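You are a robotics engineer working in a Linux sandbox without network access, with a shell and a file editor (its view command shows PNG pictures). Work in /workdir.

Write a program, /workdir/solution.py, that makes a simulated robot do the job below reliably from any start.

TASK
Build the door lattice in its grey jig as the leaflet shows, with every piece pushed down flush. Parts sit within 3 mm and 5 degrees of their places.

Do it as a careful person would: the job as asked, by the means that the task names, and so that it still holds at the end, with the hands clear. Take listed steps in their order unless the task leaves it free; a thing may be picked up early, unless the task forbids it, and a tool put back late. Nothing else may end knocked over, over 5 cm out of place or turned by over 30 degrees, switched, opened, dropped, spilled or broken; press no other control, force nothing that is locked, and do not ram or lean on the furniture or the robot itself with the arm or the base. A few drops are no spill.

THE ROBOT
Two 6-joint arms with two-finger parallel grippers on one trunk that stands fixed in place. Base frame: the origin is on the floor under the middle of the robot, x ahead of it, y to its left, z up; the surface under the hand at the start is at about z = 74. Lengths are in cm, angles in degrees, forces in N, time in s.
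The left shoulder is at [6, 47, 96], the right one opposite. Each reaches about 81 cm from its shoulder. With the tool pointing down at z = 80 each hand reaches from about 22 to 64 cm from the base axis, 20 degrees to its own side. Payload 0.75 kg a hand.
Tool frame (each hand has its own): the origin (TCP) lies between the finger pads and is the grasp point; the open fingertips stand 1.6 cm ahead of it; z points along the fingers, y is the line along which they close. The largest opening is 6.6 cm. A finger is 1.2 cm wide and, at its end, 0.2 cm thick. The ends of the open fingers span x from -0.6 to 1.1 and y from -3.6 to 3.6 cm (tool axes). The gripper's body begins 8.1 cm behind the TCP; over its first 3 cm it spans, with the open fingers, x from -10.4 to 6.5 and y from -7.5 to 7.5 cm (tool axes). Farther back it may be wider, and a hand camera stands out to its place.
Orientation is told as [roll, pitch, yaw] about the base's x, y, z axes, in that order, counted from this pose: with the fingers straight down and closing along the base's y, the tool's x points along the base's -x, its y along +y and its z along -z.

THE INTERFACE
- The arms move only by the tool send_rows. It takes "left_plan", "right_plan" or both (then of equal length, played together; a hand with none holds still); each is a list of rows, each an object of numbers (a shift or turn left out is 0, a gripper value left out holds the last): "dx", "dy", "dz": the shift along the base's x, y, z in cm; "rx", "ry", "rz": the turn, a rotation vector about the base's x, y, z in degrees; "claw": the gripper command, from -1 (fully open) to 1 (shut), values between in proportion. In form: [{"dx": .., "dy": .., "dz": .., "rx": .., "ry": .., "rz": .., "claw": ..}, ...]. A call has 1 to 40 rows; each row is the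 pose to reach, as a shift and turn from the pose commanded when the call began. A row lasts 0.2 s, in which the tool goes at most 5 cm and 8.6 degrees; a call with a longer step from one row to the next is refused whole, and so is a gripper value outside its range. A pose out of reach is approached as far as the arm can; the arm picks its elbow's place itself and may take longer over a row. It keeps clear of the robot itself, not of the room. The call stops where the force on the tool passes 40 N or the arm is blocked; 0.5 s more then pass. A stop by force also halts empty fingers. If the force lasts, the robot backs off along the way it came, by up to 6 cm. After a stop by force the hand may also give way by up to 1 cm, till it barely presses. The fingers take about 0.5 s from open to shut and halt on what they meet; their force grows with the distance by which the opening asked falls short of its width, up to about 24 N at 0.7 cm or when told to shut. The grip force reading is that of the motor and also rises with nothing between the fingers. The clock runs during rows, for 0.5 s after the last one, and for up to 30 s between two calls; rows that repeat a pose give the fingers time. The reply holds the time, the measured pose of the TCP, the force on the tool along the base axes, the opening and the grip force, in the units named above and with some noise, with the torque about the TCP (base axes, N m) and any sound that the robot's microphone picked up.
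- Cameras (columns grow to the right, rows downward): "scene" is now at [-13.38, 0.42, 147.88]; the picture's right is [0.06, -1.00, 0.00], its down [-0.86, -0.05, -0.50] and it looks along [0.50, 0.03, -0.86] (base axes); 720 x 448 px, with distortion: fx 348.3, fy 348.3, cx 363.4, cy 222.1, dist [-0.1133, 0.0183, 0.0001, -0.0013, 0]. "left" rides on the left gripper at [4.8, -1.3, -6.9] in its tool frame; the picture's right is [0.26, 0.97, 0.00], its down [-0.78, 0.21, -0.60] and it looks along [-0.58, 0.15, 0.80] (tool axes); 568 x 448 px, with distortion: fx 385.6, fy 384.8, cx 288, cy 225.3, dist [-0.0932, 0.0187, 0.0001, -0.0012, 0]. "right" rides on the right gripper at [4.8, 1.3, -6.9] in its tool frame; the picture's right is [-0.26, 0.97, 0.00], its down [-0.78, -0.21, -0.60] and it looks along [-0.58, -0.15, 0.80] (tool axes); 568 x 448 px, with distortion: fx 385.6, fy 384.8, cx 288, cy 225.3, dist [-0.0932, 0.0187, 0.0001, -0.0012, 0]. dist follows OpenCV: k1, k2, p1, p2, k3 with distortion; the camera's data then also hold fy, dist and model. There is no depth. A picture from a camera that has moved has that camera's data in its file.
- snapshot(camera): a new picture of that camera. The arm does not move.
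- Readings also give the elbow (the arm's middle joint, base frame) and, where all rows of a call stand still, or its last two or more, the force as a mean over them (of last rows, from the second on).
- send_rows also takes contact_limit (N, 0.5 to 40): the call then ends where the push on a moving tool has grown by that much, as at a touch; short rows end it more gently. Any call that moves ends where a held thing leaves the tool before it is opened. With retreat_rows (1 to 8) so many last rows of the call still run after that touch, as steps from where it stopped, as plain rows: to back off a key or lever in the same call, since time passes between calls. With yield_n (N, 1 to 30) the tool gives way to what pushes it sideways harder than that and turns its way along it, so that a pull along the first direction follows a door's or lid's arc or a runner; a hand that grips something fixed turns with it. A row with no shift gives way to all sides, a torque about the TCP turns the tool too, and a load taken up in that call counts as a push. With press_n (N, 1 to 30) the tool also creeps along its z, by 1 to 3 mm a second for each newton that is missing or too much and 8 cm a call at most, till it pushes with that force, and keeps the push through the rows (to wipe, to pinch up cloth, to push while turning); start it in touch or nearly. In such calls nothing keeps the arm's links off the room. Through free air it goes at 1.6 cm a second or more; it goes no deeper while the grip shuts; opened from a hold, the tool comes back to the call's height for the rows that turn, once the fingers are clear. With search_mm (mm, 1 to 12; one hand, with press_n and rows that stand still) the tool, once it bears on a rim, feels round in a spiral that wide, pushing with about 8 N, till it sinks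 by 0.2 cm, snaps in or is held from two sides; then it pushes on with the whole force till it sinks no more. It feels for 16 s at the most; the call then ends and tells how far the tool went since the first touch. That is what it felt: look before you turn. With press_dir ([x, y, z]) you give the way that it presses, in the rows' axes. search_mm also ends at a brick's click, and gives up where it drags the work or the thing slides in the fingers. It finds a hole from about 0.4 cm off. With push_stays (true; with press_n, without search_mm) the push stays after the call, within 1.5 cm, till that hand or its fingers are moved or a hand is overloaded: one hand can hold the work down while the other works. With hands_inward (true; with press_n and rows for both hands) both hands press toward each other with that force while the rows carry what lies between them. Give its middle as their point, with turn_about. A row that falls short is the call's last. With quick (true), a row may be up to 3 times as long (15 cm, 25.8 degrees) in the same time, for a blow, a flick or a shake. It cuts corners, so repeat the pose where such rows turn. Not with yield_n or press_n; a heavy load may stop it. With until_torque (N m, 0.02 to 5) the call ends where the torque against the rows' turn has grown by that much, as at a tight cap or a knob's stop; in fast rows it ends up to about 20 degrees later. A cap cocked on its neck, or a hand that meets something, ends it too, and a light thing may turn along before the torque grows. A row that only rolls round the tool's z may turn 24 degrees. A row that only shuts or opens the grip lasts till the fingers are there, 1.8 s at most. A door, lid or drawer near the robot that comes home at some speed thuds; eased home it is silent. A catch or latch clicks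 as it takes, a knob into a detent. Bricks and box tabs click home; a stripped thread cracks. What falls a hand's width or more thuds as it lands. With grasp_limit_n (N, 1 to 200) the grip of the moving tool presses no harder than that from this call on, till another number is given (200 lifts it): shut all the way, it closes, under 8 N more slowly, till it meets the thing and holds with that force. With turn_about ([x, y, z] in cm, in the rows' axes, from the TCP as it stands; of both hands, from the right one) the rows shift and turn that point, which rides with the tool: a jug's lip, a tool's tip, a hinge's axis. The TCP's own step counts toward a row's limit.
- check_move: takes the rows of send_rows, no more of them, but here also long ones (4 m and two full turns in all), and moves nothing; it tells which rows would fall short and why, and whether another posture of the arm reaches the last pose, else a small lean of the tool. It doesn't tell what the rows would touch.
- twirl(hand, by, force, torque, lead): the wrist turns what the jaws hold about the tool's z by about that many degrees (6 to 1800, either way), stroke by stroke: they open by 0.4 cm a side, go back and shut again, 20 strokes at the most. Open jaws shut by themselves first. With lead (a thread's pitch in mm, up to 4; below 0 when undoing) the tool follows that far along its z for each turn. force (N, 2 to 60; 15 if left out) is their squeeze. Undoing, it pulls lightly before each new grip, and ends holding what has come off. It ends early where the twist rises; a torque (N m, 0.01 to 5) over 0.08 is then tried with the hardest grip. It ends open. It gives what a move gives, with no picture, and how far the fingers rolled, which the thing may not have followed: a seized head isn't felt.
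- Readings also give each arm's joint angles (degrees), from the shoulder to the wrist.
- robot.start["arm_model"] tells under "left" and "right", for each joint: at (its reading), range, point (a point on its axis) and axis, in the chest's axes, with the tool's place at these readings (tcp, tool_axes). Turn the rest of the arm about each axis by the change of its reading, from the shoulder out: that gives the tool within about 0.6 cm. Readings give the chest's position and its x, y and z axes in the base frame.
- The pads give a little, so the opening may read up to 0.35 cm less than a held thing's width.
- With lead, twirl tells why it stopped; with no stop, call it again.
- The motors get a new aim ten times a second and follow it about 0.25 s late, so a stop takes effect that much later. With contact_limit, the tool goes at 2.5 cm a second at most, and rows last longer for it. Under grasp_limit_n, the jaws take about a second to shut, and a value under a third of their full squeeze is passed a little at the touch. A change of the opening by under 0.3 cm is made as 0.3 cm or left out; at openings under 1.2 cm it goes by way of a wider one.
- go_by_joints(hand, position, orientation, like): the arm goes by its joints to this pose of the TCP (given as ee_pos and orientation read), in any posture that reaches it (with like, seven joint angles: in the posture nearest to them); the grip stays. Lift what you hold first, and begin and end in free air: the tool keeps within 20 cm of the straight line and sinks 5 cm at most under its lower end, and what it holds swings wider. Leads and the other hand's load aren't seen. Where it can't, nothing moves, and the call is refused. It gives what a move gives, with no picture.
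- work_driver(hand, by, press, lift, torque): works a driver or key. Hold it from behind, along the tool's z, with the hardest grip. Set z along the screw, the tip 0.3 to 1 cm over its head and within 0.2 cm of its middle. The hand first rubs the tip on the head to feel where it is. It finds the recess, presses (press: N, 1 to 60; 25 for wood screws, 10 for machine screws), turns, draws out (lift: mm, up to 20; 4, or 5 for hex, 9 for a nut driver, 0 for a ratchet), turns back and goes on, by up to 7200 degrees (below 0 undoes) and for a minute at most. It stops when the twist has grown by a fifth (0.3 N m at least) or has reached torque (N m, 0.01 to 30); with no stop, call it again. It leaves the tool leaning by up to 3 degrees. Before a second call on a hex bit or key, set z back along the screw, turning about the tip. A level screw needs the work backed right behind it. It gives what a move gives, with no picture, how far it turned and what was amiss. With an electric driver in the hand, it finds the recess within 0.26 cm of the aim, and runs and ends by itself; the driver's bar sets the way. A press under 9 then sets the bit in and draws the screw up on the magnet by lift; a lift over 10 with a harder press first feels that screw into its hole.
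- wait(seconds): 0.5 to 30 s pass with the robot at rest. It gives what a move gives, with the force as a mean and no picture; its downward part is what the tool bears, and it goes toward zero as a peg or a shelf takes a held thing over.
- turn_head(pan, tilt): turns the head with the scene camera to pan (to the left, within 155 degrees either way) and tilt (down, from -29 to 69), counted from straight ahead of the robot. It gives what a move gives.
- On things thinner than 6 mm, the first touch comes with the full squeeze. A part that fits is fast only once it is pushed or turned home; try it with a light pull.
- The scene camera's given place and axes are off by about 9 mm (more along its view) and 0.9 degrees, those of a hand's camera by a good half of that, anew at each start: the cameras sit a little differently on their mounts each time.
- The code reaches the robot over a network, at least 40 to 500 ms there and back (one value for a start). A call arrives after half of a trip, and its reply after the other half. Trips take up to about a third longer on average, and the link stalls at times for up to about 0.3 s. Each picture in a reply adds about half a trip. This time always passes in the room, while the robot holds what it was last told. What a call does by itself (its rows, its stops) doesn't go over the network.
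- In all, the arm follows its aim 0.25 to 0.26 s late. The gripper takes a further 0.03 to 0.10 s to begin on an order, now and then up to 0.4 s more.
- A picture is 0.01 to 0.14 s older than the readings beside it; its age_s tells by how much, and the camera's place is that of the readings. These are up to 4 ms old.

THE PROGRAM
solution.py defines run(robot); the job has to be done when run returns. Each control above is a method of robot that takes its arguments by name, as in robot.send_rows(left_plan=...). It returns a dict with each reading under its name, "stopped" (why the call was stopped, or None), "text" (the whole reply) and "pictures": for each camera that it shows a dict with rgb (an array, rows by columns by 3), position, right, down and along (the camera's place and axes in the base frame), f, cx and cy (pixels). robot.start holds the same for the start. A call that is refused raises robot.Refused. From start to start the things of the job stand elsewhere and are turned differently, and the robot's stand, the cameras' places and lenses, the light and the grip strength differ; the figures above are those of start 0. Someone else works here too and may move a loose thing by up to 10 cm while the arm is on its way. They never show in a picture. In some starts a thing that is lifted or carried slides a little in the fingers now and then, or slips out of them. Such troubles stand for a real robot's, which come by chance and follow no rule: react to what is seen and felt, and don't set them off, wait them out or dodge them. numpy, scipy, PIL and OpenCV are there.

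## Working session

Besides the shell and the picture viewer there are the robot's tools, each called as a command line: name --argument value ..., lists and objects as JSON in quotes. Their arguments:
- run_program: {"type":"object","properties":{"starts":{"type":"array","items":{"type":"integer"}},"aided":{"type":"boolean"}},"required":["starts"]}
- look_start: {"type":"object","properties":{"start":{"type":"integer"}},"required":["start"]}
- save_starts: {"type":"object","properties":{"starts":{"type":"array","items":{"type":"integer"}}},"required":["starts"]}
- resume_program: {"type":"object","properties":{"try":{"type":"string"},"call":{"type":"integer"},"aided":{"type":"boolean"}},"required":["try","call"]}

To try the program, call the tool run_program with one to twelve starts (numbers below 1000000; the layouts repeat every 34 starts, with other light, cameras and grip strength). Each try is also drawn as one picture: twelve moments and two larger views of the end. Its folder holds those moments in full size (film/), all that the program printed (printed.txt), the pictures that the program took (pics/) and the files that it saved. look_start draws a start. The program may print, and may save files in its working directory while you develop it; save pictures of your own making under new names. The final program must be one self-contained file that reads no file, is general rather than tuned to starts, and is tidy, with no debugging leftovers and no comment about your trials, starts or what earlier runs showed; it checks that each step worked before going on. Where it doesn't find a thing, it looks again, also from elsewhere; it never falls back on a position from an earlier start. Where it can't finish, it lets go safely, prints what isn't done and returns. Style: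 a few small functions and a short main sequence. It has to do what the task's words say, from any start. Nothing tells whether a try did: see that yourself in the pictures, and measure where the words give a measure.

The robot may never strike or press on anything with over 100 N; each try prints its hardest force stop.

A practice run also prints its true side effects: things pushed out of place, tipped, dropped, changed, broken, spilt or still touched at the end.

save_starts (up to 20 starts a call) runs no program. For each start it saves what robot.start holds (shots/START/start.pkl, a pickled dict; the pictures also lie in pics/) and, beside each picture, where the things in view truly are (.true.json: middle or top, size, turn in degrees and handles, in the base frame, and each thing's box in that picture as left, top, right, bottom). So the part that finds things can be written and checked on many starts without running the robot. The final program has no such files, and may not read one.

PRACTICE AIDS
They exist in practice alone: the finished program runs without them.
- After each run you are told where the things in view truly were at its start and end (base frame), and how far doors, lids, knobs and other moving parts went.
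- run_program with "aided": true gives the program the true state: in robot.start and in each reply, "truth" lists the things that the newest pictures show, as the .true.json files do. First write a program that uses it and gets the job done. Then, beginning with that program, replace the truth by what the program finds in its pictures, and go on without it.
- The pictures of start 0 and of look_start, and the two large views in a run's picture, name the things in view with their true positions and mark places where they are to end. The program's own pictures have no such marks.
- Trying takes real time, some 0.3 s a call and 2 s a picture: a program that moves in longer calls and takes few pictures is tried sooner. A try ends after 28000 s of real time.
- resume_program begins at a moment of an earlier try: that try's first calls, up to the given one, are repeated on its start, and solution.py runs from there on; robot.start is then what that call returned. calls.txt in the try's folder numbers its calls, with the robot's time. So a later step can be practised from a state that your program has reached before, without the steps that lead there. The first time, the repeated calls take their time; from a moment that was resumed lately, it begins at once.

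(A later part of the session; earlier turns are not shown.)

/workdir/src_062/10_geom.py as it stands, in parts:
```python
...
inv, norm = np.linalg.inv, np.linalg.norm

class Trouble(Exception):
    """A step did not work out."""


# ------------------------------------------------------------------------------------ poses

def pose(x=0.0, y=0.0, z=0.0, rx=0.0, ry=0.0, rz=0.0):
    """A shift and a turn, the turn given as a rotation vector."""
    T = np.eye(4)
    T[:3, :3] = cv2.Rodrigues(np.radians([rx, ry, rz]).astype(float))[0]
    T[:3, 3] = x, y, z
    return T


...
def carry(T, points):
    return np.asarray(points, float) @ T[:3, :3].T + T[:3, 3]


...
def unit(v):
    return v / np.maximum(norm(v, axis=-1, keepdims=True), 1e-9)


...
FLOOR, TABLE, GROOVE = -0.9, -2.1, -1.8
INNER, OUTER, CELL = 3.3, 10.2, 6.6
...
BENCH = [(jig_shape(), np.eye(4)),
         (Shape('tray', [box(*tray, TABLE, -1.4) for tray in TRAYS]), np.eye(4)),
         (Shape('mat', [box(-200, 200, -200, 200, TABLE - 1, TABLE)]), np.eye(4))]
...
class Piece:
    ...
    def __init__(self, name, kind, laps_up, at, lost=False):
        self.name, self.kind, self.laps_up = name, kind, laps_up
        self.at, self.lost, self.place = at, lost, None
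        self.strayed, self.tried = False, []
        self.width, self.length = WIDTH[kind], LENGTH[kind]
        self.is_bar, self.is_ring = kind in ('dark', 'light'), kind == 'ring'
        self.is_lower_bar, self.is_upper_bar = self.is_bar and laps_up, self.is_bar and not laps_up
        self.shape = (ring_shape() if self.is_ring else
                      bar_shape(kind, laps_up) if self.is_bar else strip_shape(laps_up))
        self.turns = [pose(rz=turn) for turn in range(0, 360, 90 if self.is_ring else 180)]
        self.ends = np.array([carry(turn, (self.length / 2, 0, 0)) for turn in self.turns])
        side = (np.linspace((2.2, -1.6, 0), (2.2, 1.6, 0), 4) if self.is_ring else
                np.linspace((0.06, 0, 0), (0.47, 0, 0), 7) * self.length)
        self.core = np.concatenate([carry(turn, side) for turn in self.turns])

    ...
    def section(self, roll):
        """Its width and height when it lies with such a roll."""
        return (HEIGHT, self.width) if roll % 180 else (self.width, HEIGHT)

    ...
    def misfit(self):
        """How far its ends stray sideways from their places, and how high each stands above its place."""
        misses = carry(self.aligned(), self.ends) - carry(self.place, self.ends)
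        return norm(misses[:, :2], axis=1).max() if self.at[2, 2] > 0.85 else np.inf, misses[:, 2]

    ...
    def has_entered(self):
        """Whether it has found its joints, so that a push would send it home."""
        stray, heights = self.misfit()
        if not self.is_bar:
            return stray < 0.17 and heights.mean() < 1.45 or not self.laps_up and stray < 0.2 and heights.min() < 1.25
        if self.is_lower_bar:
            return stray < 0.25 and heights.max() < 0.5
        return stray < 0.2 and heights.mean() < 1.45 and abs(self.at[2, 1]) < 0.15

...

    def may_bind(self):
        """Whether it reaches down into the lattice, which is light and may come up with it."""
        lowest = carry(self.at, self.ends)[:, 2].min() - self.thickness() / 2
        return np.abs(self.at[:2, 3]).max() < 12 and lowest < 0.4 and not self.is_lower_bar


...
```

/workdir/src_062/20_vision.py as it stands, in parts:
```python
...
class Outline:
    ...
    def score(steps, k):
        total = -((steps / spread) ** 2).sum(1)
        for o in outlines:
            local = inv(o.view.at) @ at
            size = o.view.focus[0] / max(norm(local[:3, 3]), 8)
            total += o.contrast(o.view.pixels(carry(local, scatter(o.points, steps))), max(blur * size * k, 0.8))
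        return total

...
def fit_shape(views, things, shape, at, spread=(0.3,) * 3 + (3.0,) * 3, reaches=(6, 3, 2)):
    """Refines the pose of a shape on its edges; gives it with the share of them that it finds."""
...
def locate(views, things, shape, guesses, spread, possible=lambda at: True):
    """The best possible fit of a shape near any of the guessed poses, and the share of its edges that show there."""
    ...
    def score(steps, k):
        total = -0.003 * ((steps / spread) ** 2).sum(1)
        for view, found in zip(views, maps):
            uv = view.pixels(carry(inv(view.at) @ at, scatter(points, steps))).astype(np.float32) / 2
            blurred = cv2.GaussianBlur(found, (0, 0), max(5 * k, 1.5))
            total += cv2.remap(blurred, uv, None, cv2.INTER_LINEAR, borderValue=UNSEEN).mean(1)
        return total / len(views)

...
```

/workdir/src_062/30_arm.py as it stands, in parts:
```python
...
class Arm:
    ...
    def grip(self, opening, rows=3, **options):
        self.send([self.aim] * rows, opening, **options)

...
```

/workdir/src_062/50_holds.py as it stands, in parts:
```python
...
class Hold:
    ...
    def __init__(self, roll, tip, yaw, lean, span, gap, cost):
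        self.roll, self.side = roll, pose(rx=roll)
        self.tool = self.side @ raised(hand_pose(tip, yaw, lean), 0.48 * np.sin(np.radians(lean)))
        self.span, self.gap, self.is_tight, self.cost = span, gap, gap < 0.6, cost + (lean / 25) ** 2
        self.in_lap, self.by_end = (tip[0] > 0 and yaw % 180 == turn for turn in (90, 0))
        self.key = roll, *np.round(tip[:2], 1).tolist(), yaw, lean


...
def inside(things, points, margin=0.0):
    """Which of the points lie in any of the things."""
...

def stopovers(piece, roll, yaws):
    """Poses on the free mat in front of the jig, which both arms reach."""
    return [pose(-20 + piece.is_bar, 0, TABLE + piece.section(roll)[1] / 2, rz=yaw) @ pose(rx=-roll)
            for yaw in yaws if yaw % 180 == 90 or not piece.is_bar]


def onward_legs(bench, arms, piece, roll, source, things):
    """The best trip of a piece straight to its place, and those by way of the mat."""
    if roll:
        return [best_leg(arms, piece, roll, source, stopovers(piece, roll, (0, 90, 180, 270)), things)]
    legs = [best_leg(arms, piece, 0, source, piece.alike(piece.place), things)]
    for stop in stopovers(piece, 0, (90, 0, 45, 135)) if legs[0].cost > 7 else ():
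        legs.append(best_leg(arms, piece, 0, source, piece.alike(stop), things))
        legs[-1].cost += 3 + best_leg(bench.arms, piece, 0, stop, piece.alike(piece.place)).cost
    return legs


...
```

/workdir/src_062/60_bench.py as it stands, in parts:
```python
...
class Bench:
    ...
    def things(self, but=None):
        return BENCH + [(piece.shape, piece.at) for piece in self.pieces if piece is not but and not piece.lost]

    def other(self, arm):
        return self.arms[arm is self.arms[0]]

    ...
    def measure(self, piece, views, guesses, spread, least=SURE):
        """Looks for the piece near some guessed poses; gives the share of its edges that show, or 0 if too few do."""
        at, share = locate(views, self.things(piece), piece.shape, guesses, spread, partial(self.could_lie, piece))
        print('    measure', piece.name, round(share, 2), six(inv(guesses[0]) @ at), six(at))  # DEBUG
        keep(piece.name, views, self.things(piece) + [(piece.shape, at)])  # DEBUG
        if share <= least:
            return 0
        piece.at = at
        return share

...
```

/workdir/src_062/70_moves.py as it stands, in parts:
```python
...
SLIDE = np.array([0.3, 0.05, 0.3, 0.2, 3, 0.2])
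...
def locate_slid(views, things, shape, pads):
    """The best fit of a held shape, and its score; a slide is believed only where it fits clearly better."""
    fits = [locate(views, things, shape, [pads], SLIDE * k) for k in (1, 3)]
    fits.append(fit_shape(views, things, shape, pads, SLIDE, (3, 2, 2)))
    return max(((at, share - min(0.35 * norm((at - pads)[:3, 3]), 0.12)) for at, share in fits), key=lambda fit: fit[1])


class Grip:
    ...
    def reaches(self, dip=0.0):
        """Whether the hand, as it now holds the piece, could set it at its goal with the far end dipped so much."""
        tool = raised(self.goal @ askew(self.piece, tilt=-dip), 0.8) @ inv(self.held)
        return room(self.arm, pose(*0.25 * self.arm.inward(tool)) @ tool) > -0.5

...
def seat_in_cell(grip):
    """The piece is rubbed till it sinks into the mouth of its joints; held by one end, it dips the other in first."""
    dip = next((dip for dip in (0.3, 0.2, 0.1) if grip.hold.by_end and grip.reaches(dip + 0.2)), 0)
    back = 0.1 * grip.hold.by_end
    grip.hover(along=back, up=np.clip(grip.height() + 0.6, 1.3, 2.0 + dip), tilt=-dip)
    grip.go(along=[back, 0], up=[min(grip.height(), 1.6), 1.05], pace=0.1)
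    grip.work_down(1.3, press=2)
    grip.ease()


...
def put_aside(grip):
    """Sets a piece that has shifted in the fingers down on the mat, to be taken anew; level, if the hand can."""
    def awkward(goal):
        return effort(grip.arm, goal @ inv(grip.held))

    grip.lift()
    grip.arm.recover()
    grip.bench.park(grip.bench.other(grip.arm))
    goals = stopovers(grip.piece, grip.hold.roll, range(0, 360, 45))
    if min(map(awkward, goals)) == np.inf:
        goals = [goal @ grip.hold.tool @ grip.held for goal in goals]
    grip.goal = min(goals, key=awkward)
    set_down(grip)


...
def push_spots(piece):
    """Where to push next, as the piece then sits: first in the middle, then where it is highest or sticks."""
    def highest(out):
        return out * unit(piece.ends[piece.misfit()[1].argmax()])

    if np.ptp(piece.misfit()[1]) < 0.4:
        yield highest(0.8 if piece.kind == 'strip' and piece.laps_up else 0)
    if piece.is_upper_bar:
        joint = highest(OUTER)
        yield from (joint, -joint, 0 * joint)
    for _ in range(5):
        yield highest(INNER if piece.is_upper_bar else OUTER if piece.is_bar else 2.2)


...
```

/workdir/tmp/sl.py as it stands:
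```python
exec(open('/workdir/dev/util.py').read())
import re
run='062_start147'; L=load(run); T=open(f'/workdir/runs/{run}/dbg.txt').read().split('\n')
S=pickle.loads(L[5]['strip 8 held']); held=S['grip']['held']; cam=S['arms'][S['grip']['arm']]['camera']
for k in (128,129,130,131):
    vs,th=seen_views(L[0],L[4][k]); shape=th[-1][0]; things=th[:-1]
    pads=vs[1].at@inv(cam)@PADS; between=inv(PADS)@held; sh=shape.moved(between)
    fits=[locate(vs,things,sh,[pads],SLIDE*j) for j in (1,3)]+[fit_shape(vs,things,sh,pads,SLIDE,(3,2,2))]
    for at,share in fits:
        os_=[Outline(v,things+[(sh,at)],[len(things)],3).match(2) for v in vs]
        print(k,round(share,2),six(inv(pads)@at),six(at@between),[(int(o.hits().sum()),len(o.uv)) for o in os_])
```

```bash
cd /workdir && cat src/30_arm.py src/40_survey.py
```

```text
# ------------------------------------------------------------------------------------ the arms

DOWN = np.diag([-1.0, 1.0, -1.0, 1.0])
UPPER_ARM, FOREARM, HAND = (5.955, 0, 30), 30.0, 19.98
FULL_OPENING = 6.6
ROW_KEYS = ('dx', 'dy', 'dz', 'rx', 'ry', 'rz')
MODEL_SPREAD = np.r_[[2.5] * 6, 0.03, 0.15, [0.5] * 2, [2.0] * 3, 0.15, 0.15, [0.08] * 3, [0.4] * 3]
SOFTNESS = np.array([0.18, 0.18, 0.18, 0.87, 0.57, 2.0])
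LOWEST_AIM, HIGHEST_AIM = [-174, -100, 13, -174, 4, -174], [174, 69.9, 176, 174, 125, 174]


def hand_pose(tip, yaw=0.0, lean=0.0, cross=0.0):
    """The tool with its fingertips at tip, turned by yaw, leaning ahead by lean and to its left by cross."""
    return pose(*tip, rz=yaw) @ pose(rx=cross) @ pose(ry=-lean) @ DOWN @ pose(*-TIP)


def links(q):
    """Elbow, wrist and tool, seen from the shoulder, for the six joint angles."""
    elbow = pose(rz=q[0]) @ pose(ry=q[1]) @ pose(*UPPER_ARM, ry=q[2])
    wrist = elbow @ pose(z=FOREARM, rz=q[3])
    return elbow, wrist, wrist @ pose(ry=q[4]) @ pose(z=HAND, rz=q[5])


def joint_angles(tool):
    """The joint angles for a tool pose seen from the shoulder; the arm is stretched if it is too far."""
    wrist = tool[:3, 3] - HAND * tool[:3, 2]
    upper, crank = norm(UPPER_ARM), np.arctan2(UPPER_ARM[0], UPPER_ARM[2])
    bend = np.arccos(np.clip((wrist @ wrist - upper ** 2 - FOREARM ** 2) / (2 * upper * FOREARM), -1, 1))
    tilt = np.arctan2(norm(wrist[:2]), wrist[2]) - np.arctan2(FOREARM * np.sin(bend), upper + FOREARM * np.cos(bend))
    waist, shoulder, elbow = heading(wrist), np.degrees(tilt - crank), np.degrees(bend + crank)
    M = inv(pose(rz=waist) @ pose(ry=shoulder + elbow)) @ tool
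    return np.array([waist, shoulder, elbow, heading(M[:2, 2]), np.degrees(np.arccos(np.clip(M[2, 2], -1, 1))),
                     heading((-M[2, 0], M[2, 1]))])


def sag(q, softness):
    """How far shoulder, elbow and wrist give under the arm's own weight."""
    elbow, wrist, tool = links(q)
    hand = tool[:3, 3] - 9 * tool[:3, 2]
    out = pose(rz=q[0])[:3, 0]
    weight = np.cross(hand - wrist[:3, 3], (0, 0, -0.07))
    loads = (0.14 * wrist[:3, 3] @ out - 8, 0.11 * (wrist - elbow)[:3, 3] @ out - 3.3,
             weight @ wrist[:3, 2], weight @ wrist[:3, 1])
    return np.r_[0, softness * loads, 0]


def droop_and_friction(q):
    """How far each joint hangs from its aim, and how much farther friction holds it back."""
    load = sag(q, np.ones(4))
    return ([0, 1.467, 0.615, 0.03, -0.05, -0.05] + load * [0, 0.166, 0.132, 0.87, 0.565, 0],
            [0.28, 0.83, 0.37, 0.12, 0.06, 0.23] + load * [0, 0.052, 0, 0, 0.2, 0])


def fingers(tool, opening, finger=FINGER_SHADE):
    return [(finger, tool @ pose(y=opening / 2)), (finger, tool @ pose(y=-opening / 2) @ np.diag([1, -1, 1, 1]))]


class Arm:
    """One arm. Its joint readings are off, so it learns from its camera where its hand truly is."""

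    def __init__(self, robot, side):
        self.robot, self.side, self.sign = robot, side, 1 if side == 'left' else -1
        start = robot.start
        self.shoulder = np.add(start['chest position'], start['arm_model'][side]['point'][1]).round()
        self.note(start)
        self.aim, self.strain, self.stopped = self.q.copy(), np.zeros(6), False
        self.highest = np.array(HIGHEST_AIM)
        self.given_camera = inv(self.read_tool(self.q)) @ View(start['pictures'][side]).read
        self.camera = self.given_camera
        self.jig, self.model, self.sightings = np.eye(4), np.zeros(len(MODEL_SPREAD)), []

    def note(self, reply):
        axes = Rotation.from_euler('xyz', reply[f'{self.side}_orientation'], degrees=True).as_matrix()
        self.q = joint_angles(frame(axes, reply[f'{self.side}_ee_pos'] - self.shoulder) @ DOWN)
        self.opening, self.posture = reply[f'{self.side}_grip_width'], list(reply[f'{self.side}_joint angles'])

    def read_tool(self, q):
        return pose(*self.shoulder) @ links(q)[2]

    def mount(self, model):
        """The shoulder in the jig's frame."""
        return inv(self.jig) @ pose(*self.shoulder + model[10:13], *model[13:15])

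    def tool(self, q=None, model=None):
        """Where the tool truly is, now or at other joint readings."""
        q, model = self.q if q is None else q, self.model if model is None else model
        return self.mount(model) @ links(q + model[:6] + sag(q, model[6:10]))[2] @ pose(*model[15:])

    def joints(self, tool):
        """The joint readings at which the tool truly has this pose."""
        q = joint_angles(inv(self.mount(self.model)) @ tool @ inv(pose(*self.model[15:]))) - self.model[:6]
        return q - sag(q, self.model[6:10])

    def tip(self):
        return carry(self.tool(), TIP)

    def learn(self, view):
        """Fits the arm's errors to all that its camera has seen, this view included."""
        def residuals(model):
            return np.concatenate([change(self.tool(q, model), tool) / ([0.03] * 3 + [0.08] * 3)
                                   for q, tool in self.sightings] + [model / MODEL_SPREAD])

        self.sightings.append((self.q, view.at @ inv(self.camera)))
        fit = least_squares(residuals, self.model, loss='soft_l1', f_scale=2, x_scale=MODEL_SPREAD, max_nfev=12)
        self.model = fit.x

    def snapshot(self):
        """A new picture of the hand's camera, placed where the arm believes it is."""
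        view = View(self.robot.snapshot(camera=self.side)['pictures'][self.side])
        view.at = self.tool() @ self.camera
        view.shades = fingers(self.tool(), self.opening)
        return view

    def order(self, control, **arguments):
        try:
            reply = getattr(self.robot, control)(**arguments)
        except self.robot.Refused as refusal:
            raise Trouble(f'the {self.side} arm refused: {refusal}')
        self.note(reply)
        return reply

    def send(self, aims, opening=None, **options):
        """Plays rows of joint aims and notes where the arm got to."""
        rows = [self.aim]
        for aim in np.clip(aims, LOWEST_AIM, self.highest):
            step = change(self.read_tool(rows[-1]), self.read_tool(aim))
            rows += list(np.linspace(rows[-1], aim, int(max(norm(step[:3]) / 4, norm(step[3:]) / 7.5)) + 2)[1:])
        for first in range(1, len(rows), 40):
            start, batch = self.read_tool(self.aim), rows[first:first + 40]
            plan = [dict(zip(ROW_KEYS, change(start, self.read_tool(q)).tolist())) for q in batch]
            if opening is not None:
                plan[0]['claw'] = float(np.clip(1 - 2 * opening / FULL_OPENING, -1, 1))
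            reply = self.order('send_rows', **{f'{self.side}_plan': plan}, **options)
            self.aim = batch[-1]
            if reply['stopped'] or 'out of reach' in reply['text']:
                self.aim, self.strain, self.stopped = self.q, np.zeros(6), True
                raise Trouble(f'the {self.side} arm was stopped')

    def jump(self, tool):
        """Goes by the joints through free air; after it the aim is known exactly."""
        q = self.joints(tool)
        goal = self.read_tool(q)
        angles = Rotation.from_matrix((goal @ DOWN)[:3, :3]).as_euler('xyz', degrees=True)
        self.order('go_by_joints', hand=self.side, position=goal[:3, 3].tolist(), orientation=angles.tolist(),
                   like=self.posture)
        self.aim, self.strain, self.stopped = q, np.zeros(6), False

    def recover(self):
        """After a stop, lifts the hand and makes sure of its aim again."""
        if self.stopped:
            self.move(self.above(7), pace=1)
            self.jump(self.tool())

    def inward(self, tool):
        return unit((self.mount(self.model) - tool)[:3, 3] * [1, 1, 0])

    def slack(self, q):
        """How many degrees the arm stays inside the range in which it moves well."""
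        return min(self.highest[1] + 0.1 - q[1], (q[2] - 18) / 2, 165 - q[2], 120 - abs(q[3]),
                   (q[4] - 12) / 2, 120 - q[4], 168 - abs(q[5]))

    def in_reach(self, tool):
        """The pose, drawn toward the shoulder as far as it must be."""
        inward = self.inward(tool)
        for _ in range(80):
            q = self.joints(tool)
            if q[1] < self.highest[1] + 0.3 and q[2] > 16:
                break
            tool = pose(*0.2 * inward) @ tool
        return tool

    def path(self, start, goal, pace, rows=1):
        """Joint readings along a straight way of the fingertips, at about pace cm a row; the wrist rolls as it can."""
        first, last = self.joints(start)[5], self.joints(goal)[5]
        start, goal = start @ pose(*TIP, rz=-first), goal @ pose(*TIP, rz=-last)
        step = change(start, goal)
        turn = norm(step[3:] + (last - first) * start[:3, 2])
        count = int(np.ceil(max(norm(step[:3]) / pace, turn / min(6, 4 * pace), rows)))
        return [self.joints(self.in_reach(changed(start, step * k) @ pose(rz=first + (last - first) * k) @ pose(*-TIP)))
                for k in np.arange(1, count + 1) / count]

    def led(self, way, forces=(0, 0, 0)):
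        """Aims that run ahead of the joint readings in a way by as much as friction holds each joint back.

        With forces (N), they run farther ahead, so that the fingertips come to push like that."""
        droop, friction = droop_and_friction(self.q)
        aims, last = [], self.q
        lead = np.clip((self.aim - self.strain + droop - last) / friction, -1, 1)
        for q, self.strain in zip(way, np.broadcast_to(forces, (len(way), 3)) @ self.levers(way[-1]).T * SOFTNESS):
            droop, friction = droop_and_friction(q)
            lead, last = np.clip(lead + (q - last) / 0.04, -1, 1), q
            aims.append(q + lead * friction - droop + self.strain)
        return aims

    def levers(self, q):
        """The torque on each joint for a force of 1 N at the fingertips, along each axis."""
        tips = [carry(self.tool(q + step), TIP) for step in np.r_[np.zeros((1, 6)), np.eye(6)] * np.degrees(0.001)]
        return 10 * (tips[1:] - tips[0])

    def move(self, *tools, pace=2.0, opening=None):
        """Moves through these poses, to within some millimetres."""
        way, start = [], self.tool()
        for tool in tools:
            way += self.path(start, tool, pace)
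            start = tool
        self.send(self.led(way), opening)

    def above(self, level):
        """The tool straight above where it is, with its fingertips at least at a level."""
        return raised(self.tool(), max(level - self.tip()[2], 0))

    def grip(self, opening, rows=3, **options):
        self.send([self.aim] * rows, opening, **options)

    def settle(self, tool, within, tries=4):
        """Comes down on a pose in free air, and sets the fingertips right to within so much along the tool's axes.

        Gives the shift by which the arm has to aim off for that."""
        shift = np.zeros(3)
        for _ in range(tries):
            self.move(pose(*shift) @ raised(tool, 0.3), pose(*shift) @ tool, pace=0.15)
            miss = self.tip() - carry(tool, TIP)
            print('      settle', miss)  # DEBUG
            if norm(miss @ tool[:3, :3] / within * [1, 1, 0.7]) < 1:
                break
            shift -= 0.5 * miss
        return shift

    def rest(self):
        """Takes the strain off the joints, so that they do not creep."""
        self.send([self.aim] * 2)

    def body(self):
        """The hand, as it hides things from the other cameras."""
        return fingers(self.tool(), self.opening) + [(PALM, self.tool())]


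# ------------------------------------------------------------------------------------ finding the bench

def find_jig(view, things):
    """The jig's pose in the base frame, from a picture of the scene camera; None if it does not show."""
    grid, table = 0.25, 74.0
    xs, ys = np.arange(15, 105, grid), np.arange(-70, 75, grid)
    top = view.from_above(xs, ys, table + 1.5)
    brightness = top.sum(2) + 1
    wood = np.clip(12 * (top[..., 0] - top[..., 2]) / brightness, -1, 1) * (brightness > 150)
    offsets = np.stack(np.meshgrid(np.arange(-24, 24, grid), np.arange(-36, 50, grid), [0], indexing='ij'), -1)[:, :, 0]
    best = []
    for yaw in np.arange(-15, 15.1, 1.5):
        x, y, _ = np.moveaxis(carry(pose(rz=-yaw), offsets), -1, 0)
        pattern = sum(weight * ((x > x0 - m) & (x < x1 + m) & (y > y0 - m) & (y < y1 + m))
                      for x0, x1, y0, y1 in TRAYS for weight, m in ((2, 0), (-1, 2.5)))
        _, score, _, (column, row) = cv2.minMaxLoc(cv2.matchTemplate(wood, pattern.astype(np.float32), cv2.TM_CCORR))
        best.append((score, xs[row] + 24, ys[column] + 36, yaw))
    _, x, y, yaw = max(best)
    view.at = inv(pose(x, y, table - TABLE, rz=yaw)) @ view.read
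    search_camera(view, things, [1, 1, 1.5, 0.3, 0.3, 1], blur=3)
    if fit_camera(view, things, (2,) * 6, (3, 2, 2)) < 0.5:
        return None
    jig, view.at = six(view.read @ inv(view.at)), view.read
    return view.slid(pose(*jig[:3], rz=jig[5]), table - TABLE)


def find_fingers(arm):
    """Finds where the hand's camera sits, from the fingertips in its picture."""
    backdrop = (Shape('jig', [box(-200, 200, -200, 200, 20, 21)]), np.eye(4))
    for opening in (FULL_OPENING, 5.5, 4.5, 6.0):
        arm.grip(opening)
        view = arm.snapshot()
        view.at, view.shades = arm.given_camera, fingers(np.eye(4), arm.opening, FINGER_ROOT)
        things = fingers(np.eye(4), arm.opening, FINGER_POINT) + [backdrop]
        for spread, blur in ((0.7, 25), (0.25, 6)):
            search_camera(view, things, [spread] * 3 + [0.01] * 3, blur)
        if fit_camera(view, things, [0.5] * 3 + [0.15] * 3, (16, 10, 6, 3, 2, 2)) > 0.74:
            arm.camera = view.at
            return arm.grip(FULL_OPENING)
    raise Trouble(f'the {arm.side} camera does not show its fingers')


SURVEY = [((-8, 8, 14), -35, 10, 0), ((-8, 4, 9), -10, 15, -10), ((2, 6, 7), -40, 38, 0), ((-2, 10, 7), -90, 25, 15),
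          ((-6, 2, 6), 0, 35, 0), ((-9, 8, 6), -70, 0, 0), ((-14, 14, 8), -20, 0, 0), ((-12, 24, 9), -50, 15, 0)]


def place_camera(arm, view, things):
    """Finds from the jig where a hand's camera truly is, searching from ever farther off; gives whether it does."""
    believed, spread = view.at, np.array([1.6] * 3 + [3.0] * 3)
    doubt, best = 0.5 ** min(len(arm.sightings), 2), (0.0, believed)
    for offset in np.random.default_rng(0).normal(size=(16, 6)) * np.linspace(0, spread, 16):
        view.at = believed @ pose(*offset)
        for k in (doubt, 0.4 * doubt, 0):
            view.shades = fingers(view.at @ inv(arm.camera), arm.opening)
            if k:
                search_camera(view, things, k * spread, max(12 * k, 2.5))
        best = max(best, (fit_camera(view, things, (1,) * 3 + (2,) * 3, (5, 3, 2)), view.at), key=lambda fit: fit[0])
        if best[0] > 0.82:
            break
    share, view.at = best
    print('  cal', arm.side, round(share, 2), six(inv(believed) @ view.at), offset)  # DEBUG
    return share > 0.65


def calibrate(arm, things):
    """Looks at the jig from a round of poses, and learns from that where the hand truly is."""
    for (x, y, z), yaw, lean, cross in 2 * SURVEY:
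        arm.move(hand_pose((x, y * arm.sign, z), yaw * arm.sign, lean, cross * arm.sign))
        if arm.camera is arm.given_camera:
            find_fingers(arm)
        view = arm.snapshot()
        if place_camera(arm, view, things):
            arm.learn(view)
        if len(arm.sightings) == len(SURVEY):
            break
    if len(arm.sightings) < 5:
        raise Trouble(f'the {arm.side} camera does not show the jig')


def find_end_stop(arm):
    """Finds, in free air over the jig, how far the shoulder goes down; its end stop is not quite where it reads."""
    q = np.array([-45 * arm.sign, 65, 24, 0, 32, 0], float)
    arm.move(arm.tool(q))
    for q[1] in np.linspace(65.7, arm.highest[1], 8):
        arm.send([q])
        if arm.q[1] < q[1] - 0.8:
            arm.highest[1] = arm.q[1] - 0.3
            break
    print('  end stop', arm.side, q[1], arm.q[1], arm.highest[1])  # DEBUG
```

```bash
cd /workdir && python3 tmp/sl.py; python3 dev/k3.py 062_start147 'strip [8]' 3 900; cat dev/k3.py
```

```text
128 0.48 [-0.06  0.01 -0.09  0.04 -0.13  0.14] [ -6.82  -6.4    2.78   0.36   0.04 135.55] [(13, 33), (89, 190)]
128 0.6 [ 0.15  0.08 -0.71  0.56  5.39  0.82] [ -6.93  -6.21   3.31   7.13  -2.   134.72] [(3, 28), (120, 180)]
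128 0.45 [-0.05  0.01 -0.08 -0.03 -0.33  0.12] [ -6.82  -6.39   2.77   0.1    0.06 135.57] [(15, 33), (92, 197)]
129 0.55 [-0.08  0.   -0.05  0.02 -2.82  0.12] [ -6.44  -6.72   1.12  -7.47   2.19 135.82] [(29, 38), (108, 201)]
129 0.57 [-0.09 -0.   -0.04  0.13 -2.89  0.17] [ -6.44  -6.73   1.11  -7.5    2.35 135.77] [(26, 37), (108, 201)]
129 0.57 [-0.09 -0.   -0.04  0.01 -2.89  0.13] [ -6.43  -6.73   1.11  -7.56   2.21 135.81] [(26, 37), (109, 201)]
130 0.58 [-0.09  0.   -0.06 -0.01 -5.69  0.13] [ -6.43  -6.73   1.09  -8.09   2.17 135.96] [(25, 34), (115, 208)]
130 0.58 [-0.09 -0.01 -0.04  0.33 -5.94  0.13] [ -6.43  -6.73   1.07  -8.23   2.7  135.94] [(23, 32), (112, 202)]
130 0.58 [-0.09 -0.   -0.06  0.01 -5.65  0.13] [ -6.43  -6.73   1.09  -8.03   2.17 135.96] [(24, 33), (115, 208)]
131 0.48 [-0.07  0.03 -0.01 -0.   -5.34 -0.2 ] [ -6.44  -6.62   0.98  -5.34   0.68 136.16] [(20, 32), (96, 207)]
131 0.55 [ -0.1    0.03  -0.28  -0.05 -13.25  -0.48] [ -6.41  -6.65   1.37 -14.75   4.41 135.83] [(16, 25), (124, 218)]
131 0.46 [-0.    0.02  0.14  0.   -1.23 -0.11] [ -6.5   -6.57   0.76  -0.44  -1.29 136.18] [(17, 31), (87, 189)]
== 062_start147 strip [8]
ght (0, 1.0, 0.0, 180, 0) ->-6.6,-6.6 c1.7: M127 0.94(4.3,-28.4,-1.00 y-0 p0 r0) g0.42 S128 0.48(-6.9,-6.2,3.31 y135 p6 r1) S129 0.62(-6.6,-6.5,1.70 y135 p-0 r0) S130 0.67(-6.6,-6.5,1.65 y135 p0 r-0) S131 0.73(-6.5,-6.5,1.56 y135 p0 r-0) S132 0.58(-19.8,0.1,2.36 y-134 p-6 r-0)
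ght (0, 1.0, 0.0, 0, 0) ->-6.6,-6.6 c1.6: M133 1.0(-20.0,0.0,-1.30 y-135 p0 r0) g0.44 S134 0.55(-6.7,-6.9,2.54 y-45 p0 r-0) S135 0.7(-6.5,-6.6,0.53 y-45 p4 r0) M136 0.93(-6.6,-6.6,0.47 y-45 p4 r1) P M137 0.9(-6.6,-6.6,0.05 y-46 p-2 r2) P M138 0.89(-6.6,-6.7,-0.06 y-46 p0 r2) M139 0.25(-1.3,-35.6,-0.99 y-4 p12 r-14) k0.92 k0.91 M140 0.99(-6.0,-35.7,-1.27 y13 p-0 r-0) M141 1.0(-6.0,-35.7,-1.29 y13 p0 r-0) g4.9 S142 0.9(6.4,0.3,2.64 y-45 p-0 r0) S143 0.92(6.6,0.0,0.45 y-45 p0 r1) M144 1.0(6.6,0.0,-0.10 y45 p0 r-0) M145 0.0(1.5,-34.5,0.35 y13 p-3 r7) k0.9 k0.9 M146 1.0(4.3,-38.8,-1.27 y14 p0 r0) M147 1.0(4.3,-38.8,-1.27 y14 p0 r-0) g0.0 M148 0.0(4.4,-38.8,-0.96 y-167 p4 r3) k0.91 k0.9 M149 1.0(-3.1,-39.1,-1.27 y11 p0 r0) M150 1.0(-3.1,-39.1,-1.29 y11 p0 r-0) g4.9 S151 0.89(-0.2,6.8,2.38 y135 p0 r4) S152 0.95(0.1,6.7,0.48 y136 p0 r-1) M153 1.0(0.0,6.6,-0.10 y45 p0 r-0) M154 0.0(0.1,-35.1,-0.9
# k3.py run piece [max lines] : the story of one piece
import sys,re
sys.path.insert(0,'/workdir/dev')
import numpy as np
from scipy.spatial.transform import Rotation as R
L=open(f'/workdir/runs/{sys.argv[1]}/dbg.txt').read().split('\n'); name=sys.argv[2]; N=int(sys.argv[3]) if len(sys.argv)>3 else 30
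def P(s):
    v=np.array(s.split(),float); M=R.from_rotvec(v[3:],degrees=True).as_matrix()
    return f'({v[0]:.1f},{v[1]:.1f},{v[2]:.2f} y{np.degrees(np.arctan2(M[1,0],M[0,0])):.0f} p{np.degrees(np.arcsin(M[2,0])):.0f} r{np.degrees(np.arctan2(M[2,1],M[2,2])):.0f})'
on=False; out=[]; 
for i,l in enumerate(L):
    if re.match(name+' (left|right)',l) or (not on and (l.startswith('    measure '+name) or l.startswith('    seek '+name))): on=True
    if on and (l.startswith('POINT '+name+' done') or l.startswith('GAVE UP')): break
    if not on: continue
    b=re.findall(r'\[([^\]]*)\]',l)
    if re.match(name+' (left|right) drag',l): out.append('DRAG '+l.split()[2][0]+' '+re.sub(' +',' ',' | '.join(b)))
    elif re.match(name+' (left|right)',l): out.append(l[len(name)+1:].split('[')[0]+'->'+','.join(b[0].split()[:2])+' c'+l.split()[-1]+':')
    elif not out: out.append('')
    if l.startswith('    measure') or l.startswith('    sight'): out[-1]+=f' {l.split()[0][0].upper()}{L[i+1].split()[1]} {l.split()[3]}{P(b[1])}'
    elif l.startswith('      drag'): out[-1]+=' d'+re.sub(' +',' ',' '.join(b[0].split()[:3]))
    elif l.startswith('    thread'): out[-1]+=' TH'+l.split()[3]+' '+' '.join(b[0].split()[:3])
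    elif l.startswith('    seek'): out[-1]+=' k'+l.split()[5]
    elif l.startswith('DROP'): out[-1]+=' DROP'+P(b[0])
    elif l.startswith('      gripped'): out[-1]+=' g'+l.split()[1]
    elif l.startswith('   push'): out[-1]+=' P'
    elif 'STOP' in l or 'SAYS' in l: out[-1]+=' !!'+l.strip()[:110]
    elif l.startswith(name+':'): out[-1]+=' T:'+l.split(': ')[1][-22:]
print('==',*sys.argv[1:3]); print('\n'.join(o[:int(sys.argv[4]) if len(sys.argv)>4 else 520] for o in out[:N]))
```

```bash
cd /workdir && python3 - <<'EOF'
import re
def sub(f,a,b):
    s=open(f).read(); assert s.count(a)==1,(f,a,s.count(a)); open(f,'w').write(s.replace(a,b))
G,H,B,M,N='src/10_geom.py','src/50_holds.py','src/60_bench.py','src/70_moves.py','src/80_main.py'
sub(G,'''class Trouble(Exception):
    """A step did not work out."""
''','''class Trouble(Exception):
    """A step did not work out."""


class Impasse(Exception):
    """A piece cannot be put in, so the job cannot go on."""
''')
sub(G,"        self.strayed, self.tried = False, []\n","        self.strayed, self.fumbled, self.tried = False, False, []\n")
sub(G,"abs(self.at[2, 1]) < 0.15","abs(self.at[2, 1]) < 0.1")
sub(G,'''    def may_bind(self):''','''    def is_over_jig(self):
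        return np.abs(self.at[:2, 3]).max() < 12

    def may_bind(self):''')
sub(G,"        return np.abs(self.at[:2, 3]).max() < 12 and lowest < 0.4 and not self.is_lower_bar","        return self.is_over_jig() and lowest < 0.4 and not self.is_lower_bar")

sub(H,'''def stopovers(piece, roll, yaws):
    """Poses on the free mat in front of the jig, which both arms reach."""
    return [pose(-20 + piece.is_bar, 0, TABLE + piece.section(roll)[1] / 2, rz=yaw) @ pose(rx=-roll)
            for yaw in yaws if yaw % 180 == 90 or not piece.is_bar]
''','''def stopovers(bench, piece, roll, yaws):
    """Poses on a free spot of the mat in front of the jig, where both arms reach."""
    others = bench.things(piece)[len(BENCH):]
    for x, y in ((-20, 0), (-20, -11), (-20, 11), (-24, 0)):
        stops = [pose(x + piece.is_bar, y, TABLE + piece.section(roll)[1] / 2, rz=yaw) @ pose(rx=-roll)
                 for yaw in yaws if yaw % 180 == 90 or not piece.is_bar]
        if not any(inside(others, carry(stop, piece.core), 2.0).any() for stop in stops):
            break
    return stops
''')
sub(H,"stopovers(piece, roll, (0, 90, 180, 270))","stopovers(bench, piece, roll, (0, 90, 180, 270))")
sub(H,"stopovers(piece, 0, (90, 0, 45, 135))","stopovers(bench, piece, 0, (90, 0, 45, 135))")
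sub(H,"        self.roll, self.side = roll, pose(rx=roll)\n","        self.roll, self.side, self.lean = roll, pose(rx=roll), lean\n")
sub(M,"stopovers(grip.piece, grip.hold.roll,","stopovers(grip.bench, grip.piece, grip.hold.roll,")

sub(B,"        piece.at = at\n        return share","        piece.at, piece.lost = at, False\n        return share")
sub(B,'''    def other(self, arm):''','''    def pins(self, piece):
        """Whether the piece is a bar that stands in line among later pieces, which would come up with it."""
        later = self.pieces[4 if piece.laps_up else 8:]
        return piece.is_bar and piece.misfit()[0] < 0.3 and any(other.is_over_jig() for other in later)

    def other(self, arm):''')

sub(M,'''    """The best fit of a held shape, and its score; a slide is believed only where it fits clearly better."""
    fits = [locate(views, things, shape, [pads], SLIDE * k) for k in (1, 3)]
    fits.append(fit_shape(views, things, shape, pads, SLIDE, (3, 2, 2)))
    return max(((at, share - min(0.35 * norm((at - pads)[:3, 3]), 0.12)) for at, share in fits), key=lambda fit: fit[1])
''','''    """The best fit of a held shape, and its score. A slide must fit clearly better; more so one into the hand."""
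    def doubt(slide):
        return min(0.35 * norm(slide), 0.12) + 0.3 * max(-slide[2] - 0.15, 0)

    fits = [locate(views, things, shape, [pads], SLIDE * k) for k in (1, 3)]
    fits.append(fit_shape(views, things, shape, pads, SLIDE, (3, 2, 2)))
    return max(((at, share - doubt((inv(pads) @ at)[:3, 3])) for at, share in fits), key=lambda fit: fit[1])
''')
sub(M,'''    """The piece is rubbed till it sinks into the mouth of its joints; held by one end, it dips the other in first."""
    dip = next((dip for dip in (0.3, 0.2, 0.1) if grip.hold.by_end and grip.reaches(dip + 0.2)), 0)
    back = 0.1 * grip.hold.by_end
''','''    """The piece is rubbed till it sinks into the mouth of its joints; held aslant, it dips its far end in first."""
    slant = min(grip.hold.lean, 30) / 100 * grip.hold.by_end
    dip = next((slant * share for share in (1, 0.65, 0.3) if grip.reaches(slant * share + 0.2)), 0)
    back = slant / 3 * grip.piece.laps_up
''')
sub(M,'''    def highest(out):
        return out * unit(piece.ends[piece.misfit()[1].argmax()])

    if np.ptp(piece.misfit()[1]) < 0.4:
        yield highest(0.8 if piece.kind == 'strip' and piece.laps_up else 0)
    if piece.is_upper_bar:
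        joint = highest(OUTER)
        yield from (joint, -joint, 0 * joint)
    for _ in range(5):
        yield highest(INNER if piece.is_upper_bar else OUTER if piece.is_bar else 2.2)
''','''    def heights():
        return piece.misfit()[1]

    def highest(out):
        return out * unit(piece.ends[heights().argmax()])

    if np.ptp(heights()) < 0.4 and (heights().mean() < 0.95 or not piece.is_upper_bar):
        yield highest(0.8 if piece.kind == 'strip' and piece.laps_up else 0)
    if not piece.is_upper_bar:
        yield from (highest(OUTER if piece.is_bar else 2.2) for _ in range(5))
    for _ in range(2 * piece.is_upper_bar):
        joint = highest(OUTER)
        yield from (joint, -joint, 0 * joint)
        for _ in range(4):
            before = heights().sum()
            yield highest(INNER)
            if heights().sum() > before - 0.08:
                break
''')
EOF
python3 dev/b5.py 'bar 5' 062 061 060 | cut -c1-260 | head -50; grep -n "def \|fumbled" src/80_main.py
```

```text
062_146 12  |G S[1.2/1.3 x0.08 y-0.10 r-0] g7:1.22 g12:1.02 g17:0.8 M[0.8/0.7 x0.08 y-0.08 r1] Pl0 M[0.7/0.7 x0.04 y0.00 r1] Pl-10 M[1.9/0.1 x-0.06 y0.02 r-0] Pl10 M[0.7/0.7 x0.05 y-0.01 r1] Pl0 M[0.8/0.1 x-0.00 y0.04 r-0] Pl3 M[0.7/0.1 x0.01 y0.05 r-1] Pl3 M[
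062_147 7  |G~~ S[1.4/1.4 x-0.06 y-0.01 r-0] g7:1.24 g12:1.22 g17:0.94 g22:0.68 M[1.1/0.7 x0.01 y0.05 r-0] Pl10 M[0.2/1.6 x0.09 y0.02 r0] Pl-10 M[1.3/0.4 x-0.02 y0.02 r-2] Pl0 M[0.1/0.8 x0.02 y0.04 r-0] Pl-3 M[0.1/0.7 x0.02 y0.04 r-1] Pl-3 M[0.4/0.1 x-0.01 y0.
062_153 12  |G~~ S[1.3/1.3 x0.10 y-0.05 r0] g7:1.3 g12:1.23 g17:1.22 g22:1.09 M[1.2/1.0 x0.04 y0.04 r-1] Pl0 M[1.2/0.8 x-0.02 y0.06 r2] Pl10 M[0.8/1.5 x-0.01 y0.03 r2] Pl-10 M[1.6/0.2 x-0.07 y0.04 r-1] Pl0 M[1.4/0.1 x-0.03 y0.02 r-1] Pl3 M[0.6/0.1 x-0.03 y0.04
062_154 3  |G~~~ S[1.5/1.3 x-0.15 y-0.12 r0] g7:1.22 g12:1.2 g17:0.95 g22:0.81 M[1.3/0.7 x0.06 y-0.01 r-1] Pl10 M[0.2/0.9 x0.06 y0.01 r-1] Pl-10 M[1.1/0.4 x-0.00 y0.02 r-2] Pl0 M[0.1/0.1 x0.01 y0.06 r-2]
062_155 7  |G S[1.2/1.2 x0.01 y0.00 r0] g7:1.07 g12:1.0 g17:0.74 M[0.7/0.7 x0.00 y0.02 r1] Pl0 M[0.7/0.7 x-0.08 y0.01 r2] Pl-10 M[1.9/0.2 x-0.08 y0.03 r-1] Pl10 M[0.7/0.8 x-0.04 y-0.01 r-0] Pl0 M[0.6/0.2 x-0.03 y0.02 r0] Pl3 M[0.0/0.4 x-0.01 y0.03 r-1] Pl-3 M[
062_170 6  |G S[0.9/1.5 x0.09 y-0.06 r0] g7:1.01 g12:0.76 M[0.6/0.9 x0.06 y-0.02 r0] Pl0 M[0.6/0.9 x0.04 y-0.01 r0] Pl-10 M[1.3/0.5 x0.01 y-0.03 r-1] Pl10 M[0.7/0.8 x0.01 y-0.03 r-1] Pl0 M[0.2/0.2 x-0.04 y0.06 r0] Pl3 M[0.1/0.2 x-0.03 y0.05 r-0] Pl-3 M[0.1/0.1
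062_171 5  |G~ S[1.3/1.4 x0.01 y-0.05 r0] g7:1.23 g12:1.12 g17:0.79 M[0.6/1.1 x-0.02 y0.01 r-1] Pl-10 M[1.0/0.6 x0.01 y-0.02 r-1] Pl10 M[0.7/0.8 x-0.06 y-0.01 r-1] Pl0 M[0.7/0.2 x0.00 y0.04 r-0] Pl3 M[0.1/0.2 x-0.03 y0.07 r-2] Pl-3 M[0.1/0.1 x-0.04 y0.07 r-2]
062_172 11  |G~~~~ S[1.4/1.3 x0.09 y-0.03 r-0] g7:1.3 g12:1.27 g17:1.23 g22:1.19 M[1.3/1.1 x0.10 y0.02 r-0] Pl0 M[1.3/1.0 x-0.00 y0.17 r7] Pl10 M[0.9/1.8 x0.06 y0.07 r8] Pl-10 M[1.9/0.7 x-0.00 y0.06 r8] Pl0 M[0.9/0.7 x-0.01 y0.04 r6] Pl3 M[0.9/0.7 x-0.00 y0.04
061_116 5  |G~~~ S[1.2/1.4 x0.07 y-0.09 r0] g7:1.24 g12:1.0 g17:0.91 g22:0.7 M[0.7/0.7 x0.03 y-0.02 r1] Pl0 M[0.7/0.7 x0.02 y-0.02 r1] Pl10 M[0.2/1.8 x0.09 y-0.03 r0] Pl-10 M[0.8/0.7 x0.04 y-0.03 r-1] Pl0 M[0.1/0.8 x0.02 y0.03 r-1] Pl-3 M[0.1/0.0 x-0.02 y0.06 
061_136 13  |G~ S[1.3/1.3 x0.09 y-0.05 r0] g7:1.26 g12:1.25 g17:1.18 g22:1.04 M[1.2/0.9 x-0.03 y0.02 r-3] Pl0 M[1.0/0.7 x-0.01 y-0.02 r-3] Pl10 M[0.8/0.8 x-0.08 y-0.02 r-1] Pl-10 M[0.9/0.6 x0.01 y-0.03 r-2] Pl0 M[0.7/0.2 x-0.05 y0.03 r-1] Pl3 M[0.7/0.2 x-0.07 
061_141 4  |G~ S[1.3/0.9 x-0.04 y0.11 r0] g7:0.64 M[0.8/0.5 x0.04 y0.04 r1] Pl0 M[0.8/0.5 x0.04 y0.02 r1] Pl10 M[0.3/1.5 x0.07 y0.00 r-0] Pl-10 M[0.8/0.5 x0.03 y0.01 r-0] Pl0 M[0.2/0.1 x-0.02 y0.07 r-0]
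061_142 4  |G S[0.9/0.9 x0.04 y0.01 r-0] g7:0.86 g12:0.86 g17:0.77 M[0.9/0.7 x0.02 y-0.06 r-1] Pl0 M[0.8/0.7 x0.02 y-0.05 r0] Pl10 M[0.5/1.4 x0.03 y0.00 r-2] Pl-10 M[1.6/0.3 x-0.07 y0.01 r-3] Pl0 M[0.1/0.2 x-0.01 y0.08 r-1]
061_145 5  |G S[0.9/1.3 x-0.04 y-0.07 r0] g7:1.04 g12:1.04 g17:0.74 M[0.7/0.7 x-0.02 y-0.02 r1] Pl0 M[0.7/0.7 x0.02 y-0.01 r0] Pl-10 M[1.7/0.2 x-0.06 y-0.01 r-1] Pl10 M[0.7/0.8 x0.00 y0.00 r-1] Pl0 M[0.2/0.0 x-0.01 y0.07 r-1] Pl3 M[0.1/0.0 x0.01 y0.06 r-1]
061_146 13  |G~~~~ S[1.5/1.4 x-0.05 y-0.16 r-0]~ S[1.0/0.9 x-0.09 y0.04 r-0] g7:0.85 g12:0.85 g17:0.85 g22:0.86 M[0.7/0.7 x-0.04 y-0.02 r2] Pl0 M[0.7/0.7 x-0.02 y-0.02 r2] Pl10 M[0.6/0.9 x0.02 y0.01 r1] Pl-10 M[1.3/0.4 x-0.03 y0.02 r-0] Pl0 M[0.4/0.1 x-0.00 y0
061_147 4  |G~~ S[1.4/1.4 x-0.00 y-0.06 r-0] g7:1.27 g12:1.11 g17:0.91 g22:0.57 M[1.1/0.7 x0.01 y0.02 r-1] Pl10 M[0.4/1.2 x0.03 y0.02 r-1] Pl-10 M[1.6/0.3 x-0.06 y0.00 r-2] Pl0 M[0.1/0.2 x0.00 y0.06 r-2] Pl-3 M[0.1/0.2 x0.00 y0.06 r-2]
061_148 8  |G S[1.2/1.2 x0.12 y-0.01 r-0] g7:1.19 g12:0.86 g17:0.78 M[1.1/0.3 x-0.02 y0.01 r2] Pl10 M[0.1/1.6 x0.02 y0.00 r1] Pl-10 M[0.6/0.6 x0.10 y0.02 r0] Pl0 M[0.6/0.3 x-0.01 y0.02 r-0] Pl3 M[0.1/0.6 x-0.00 y0.03 r-0] Pl-3 M[0.4/0.1 x-0.04 y0.07 r-2] Pl3 M
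061_149 4  |G S[1.2/1.3 x-0.02 y0.04 r0] g7:1.23 g12:1.19 g17:1.04 g22:1.0 M[0.9/0.9 x-0.02 y0.04 r-1] Pl0 M[0.6/0.6 x-0.03 y0.03 r1] Pl10 M[0.2/1.2 x-0.01 y0.06 r-1] Pl-10 M[1.3/0.2 x-0.01 y0.00 r-2] Pl0 M[0.1/0.2 x-0.01 y0.07 r-3]
061_150 4  |G S[1.0/1.1 x0.01 y-0.02 r-0] g7:1.04 g12:0.99 g17:0.99 g22:0.71 M[0.7/0.7 x0.04 y0.03 r1] Pl0 M[0.7/0.7 x0.03 y0.01 r2] Pl-10 M[1.9/0.1 x-0.04 y0.02 r-0] Pl10 M[0.6/0.9 x0.03 y0.02 r-1] Pl0 M[0.1/0.2 x-0.01 y0.08 r-1]
061_151 7  |G~ S[1.4/1.2 x-0.05 y-0.06 r-0] g7:1.26 g12:0.95 g17:0.91 g22:0.42 M[1.2/0.7 x0.05 y0.02 r-1] Pl10 M[0.1/1.8 x0.12 y-0.05 r-2] Pl-10 M[0.8/0.6 x0.03 y-0.01 r-1] Pl0 M[0.7/0.4 x-0.01 y0.01 r-2] Pl3 M[0.1/0.7 x-0.00 y0.03 r-1] Pl-3 M[0.3/0.1 x0.01 y0
061_152 6  |G~ S[1.0/1.3 x0.04 y-0.05 r-0] g7:1.18 g12:1.15 g17:1.11 g22:0.98 M[0.8/1.1 x0.11 y0.03 r-1] Pl-10 M[2.6/0.2 x-0.03 y0.03 r0] Pl10 M[0.4/1.3 x-0.01 y0.01 r-0] Pl0 M[0.2/0.2 x-0.02 y0.06 r-1] Pl-3 M[0.2/0.0 x-0.03 y0.04 r-1] Pl3 M[0.2/0.0 x-0.03 y0.
060_105 0 
060_106 0 
060_116 0 
060_119 0 
060_139 0 
060_73 0 
8:def mend(bench, piece):
20:def look_over(bench, pieces):
29:def install(bench, piece):
54:def build(bench):
68:def run(robot):
```

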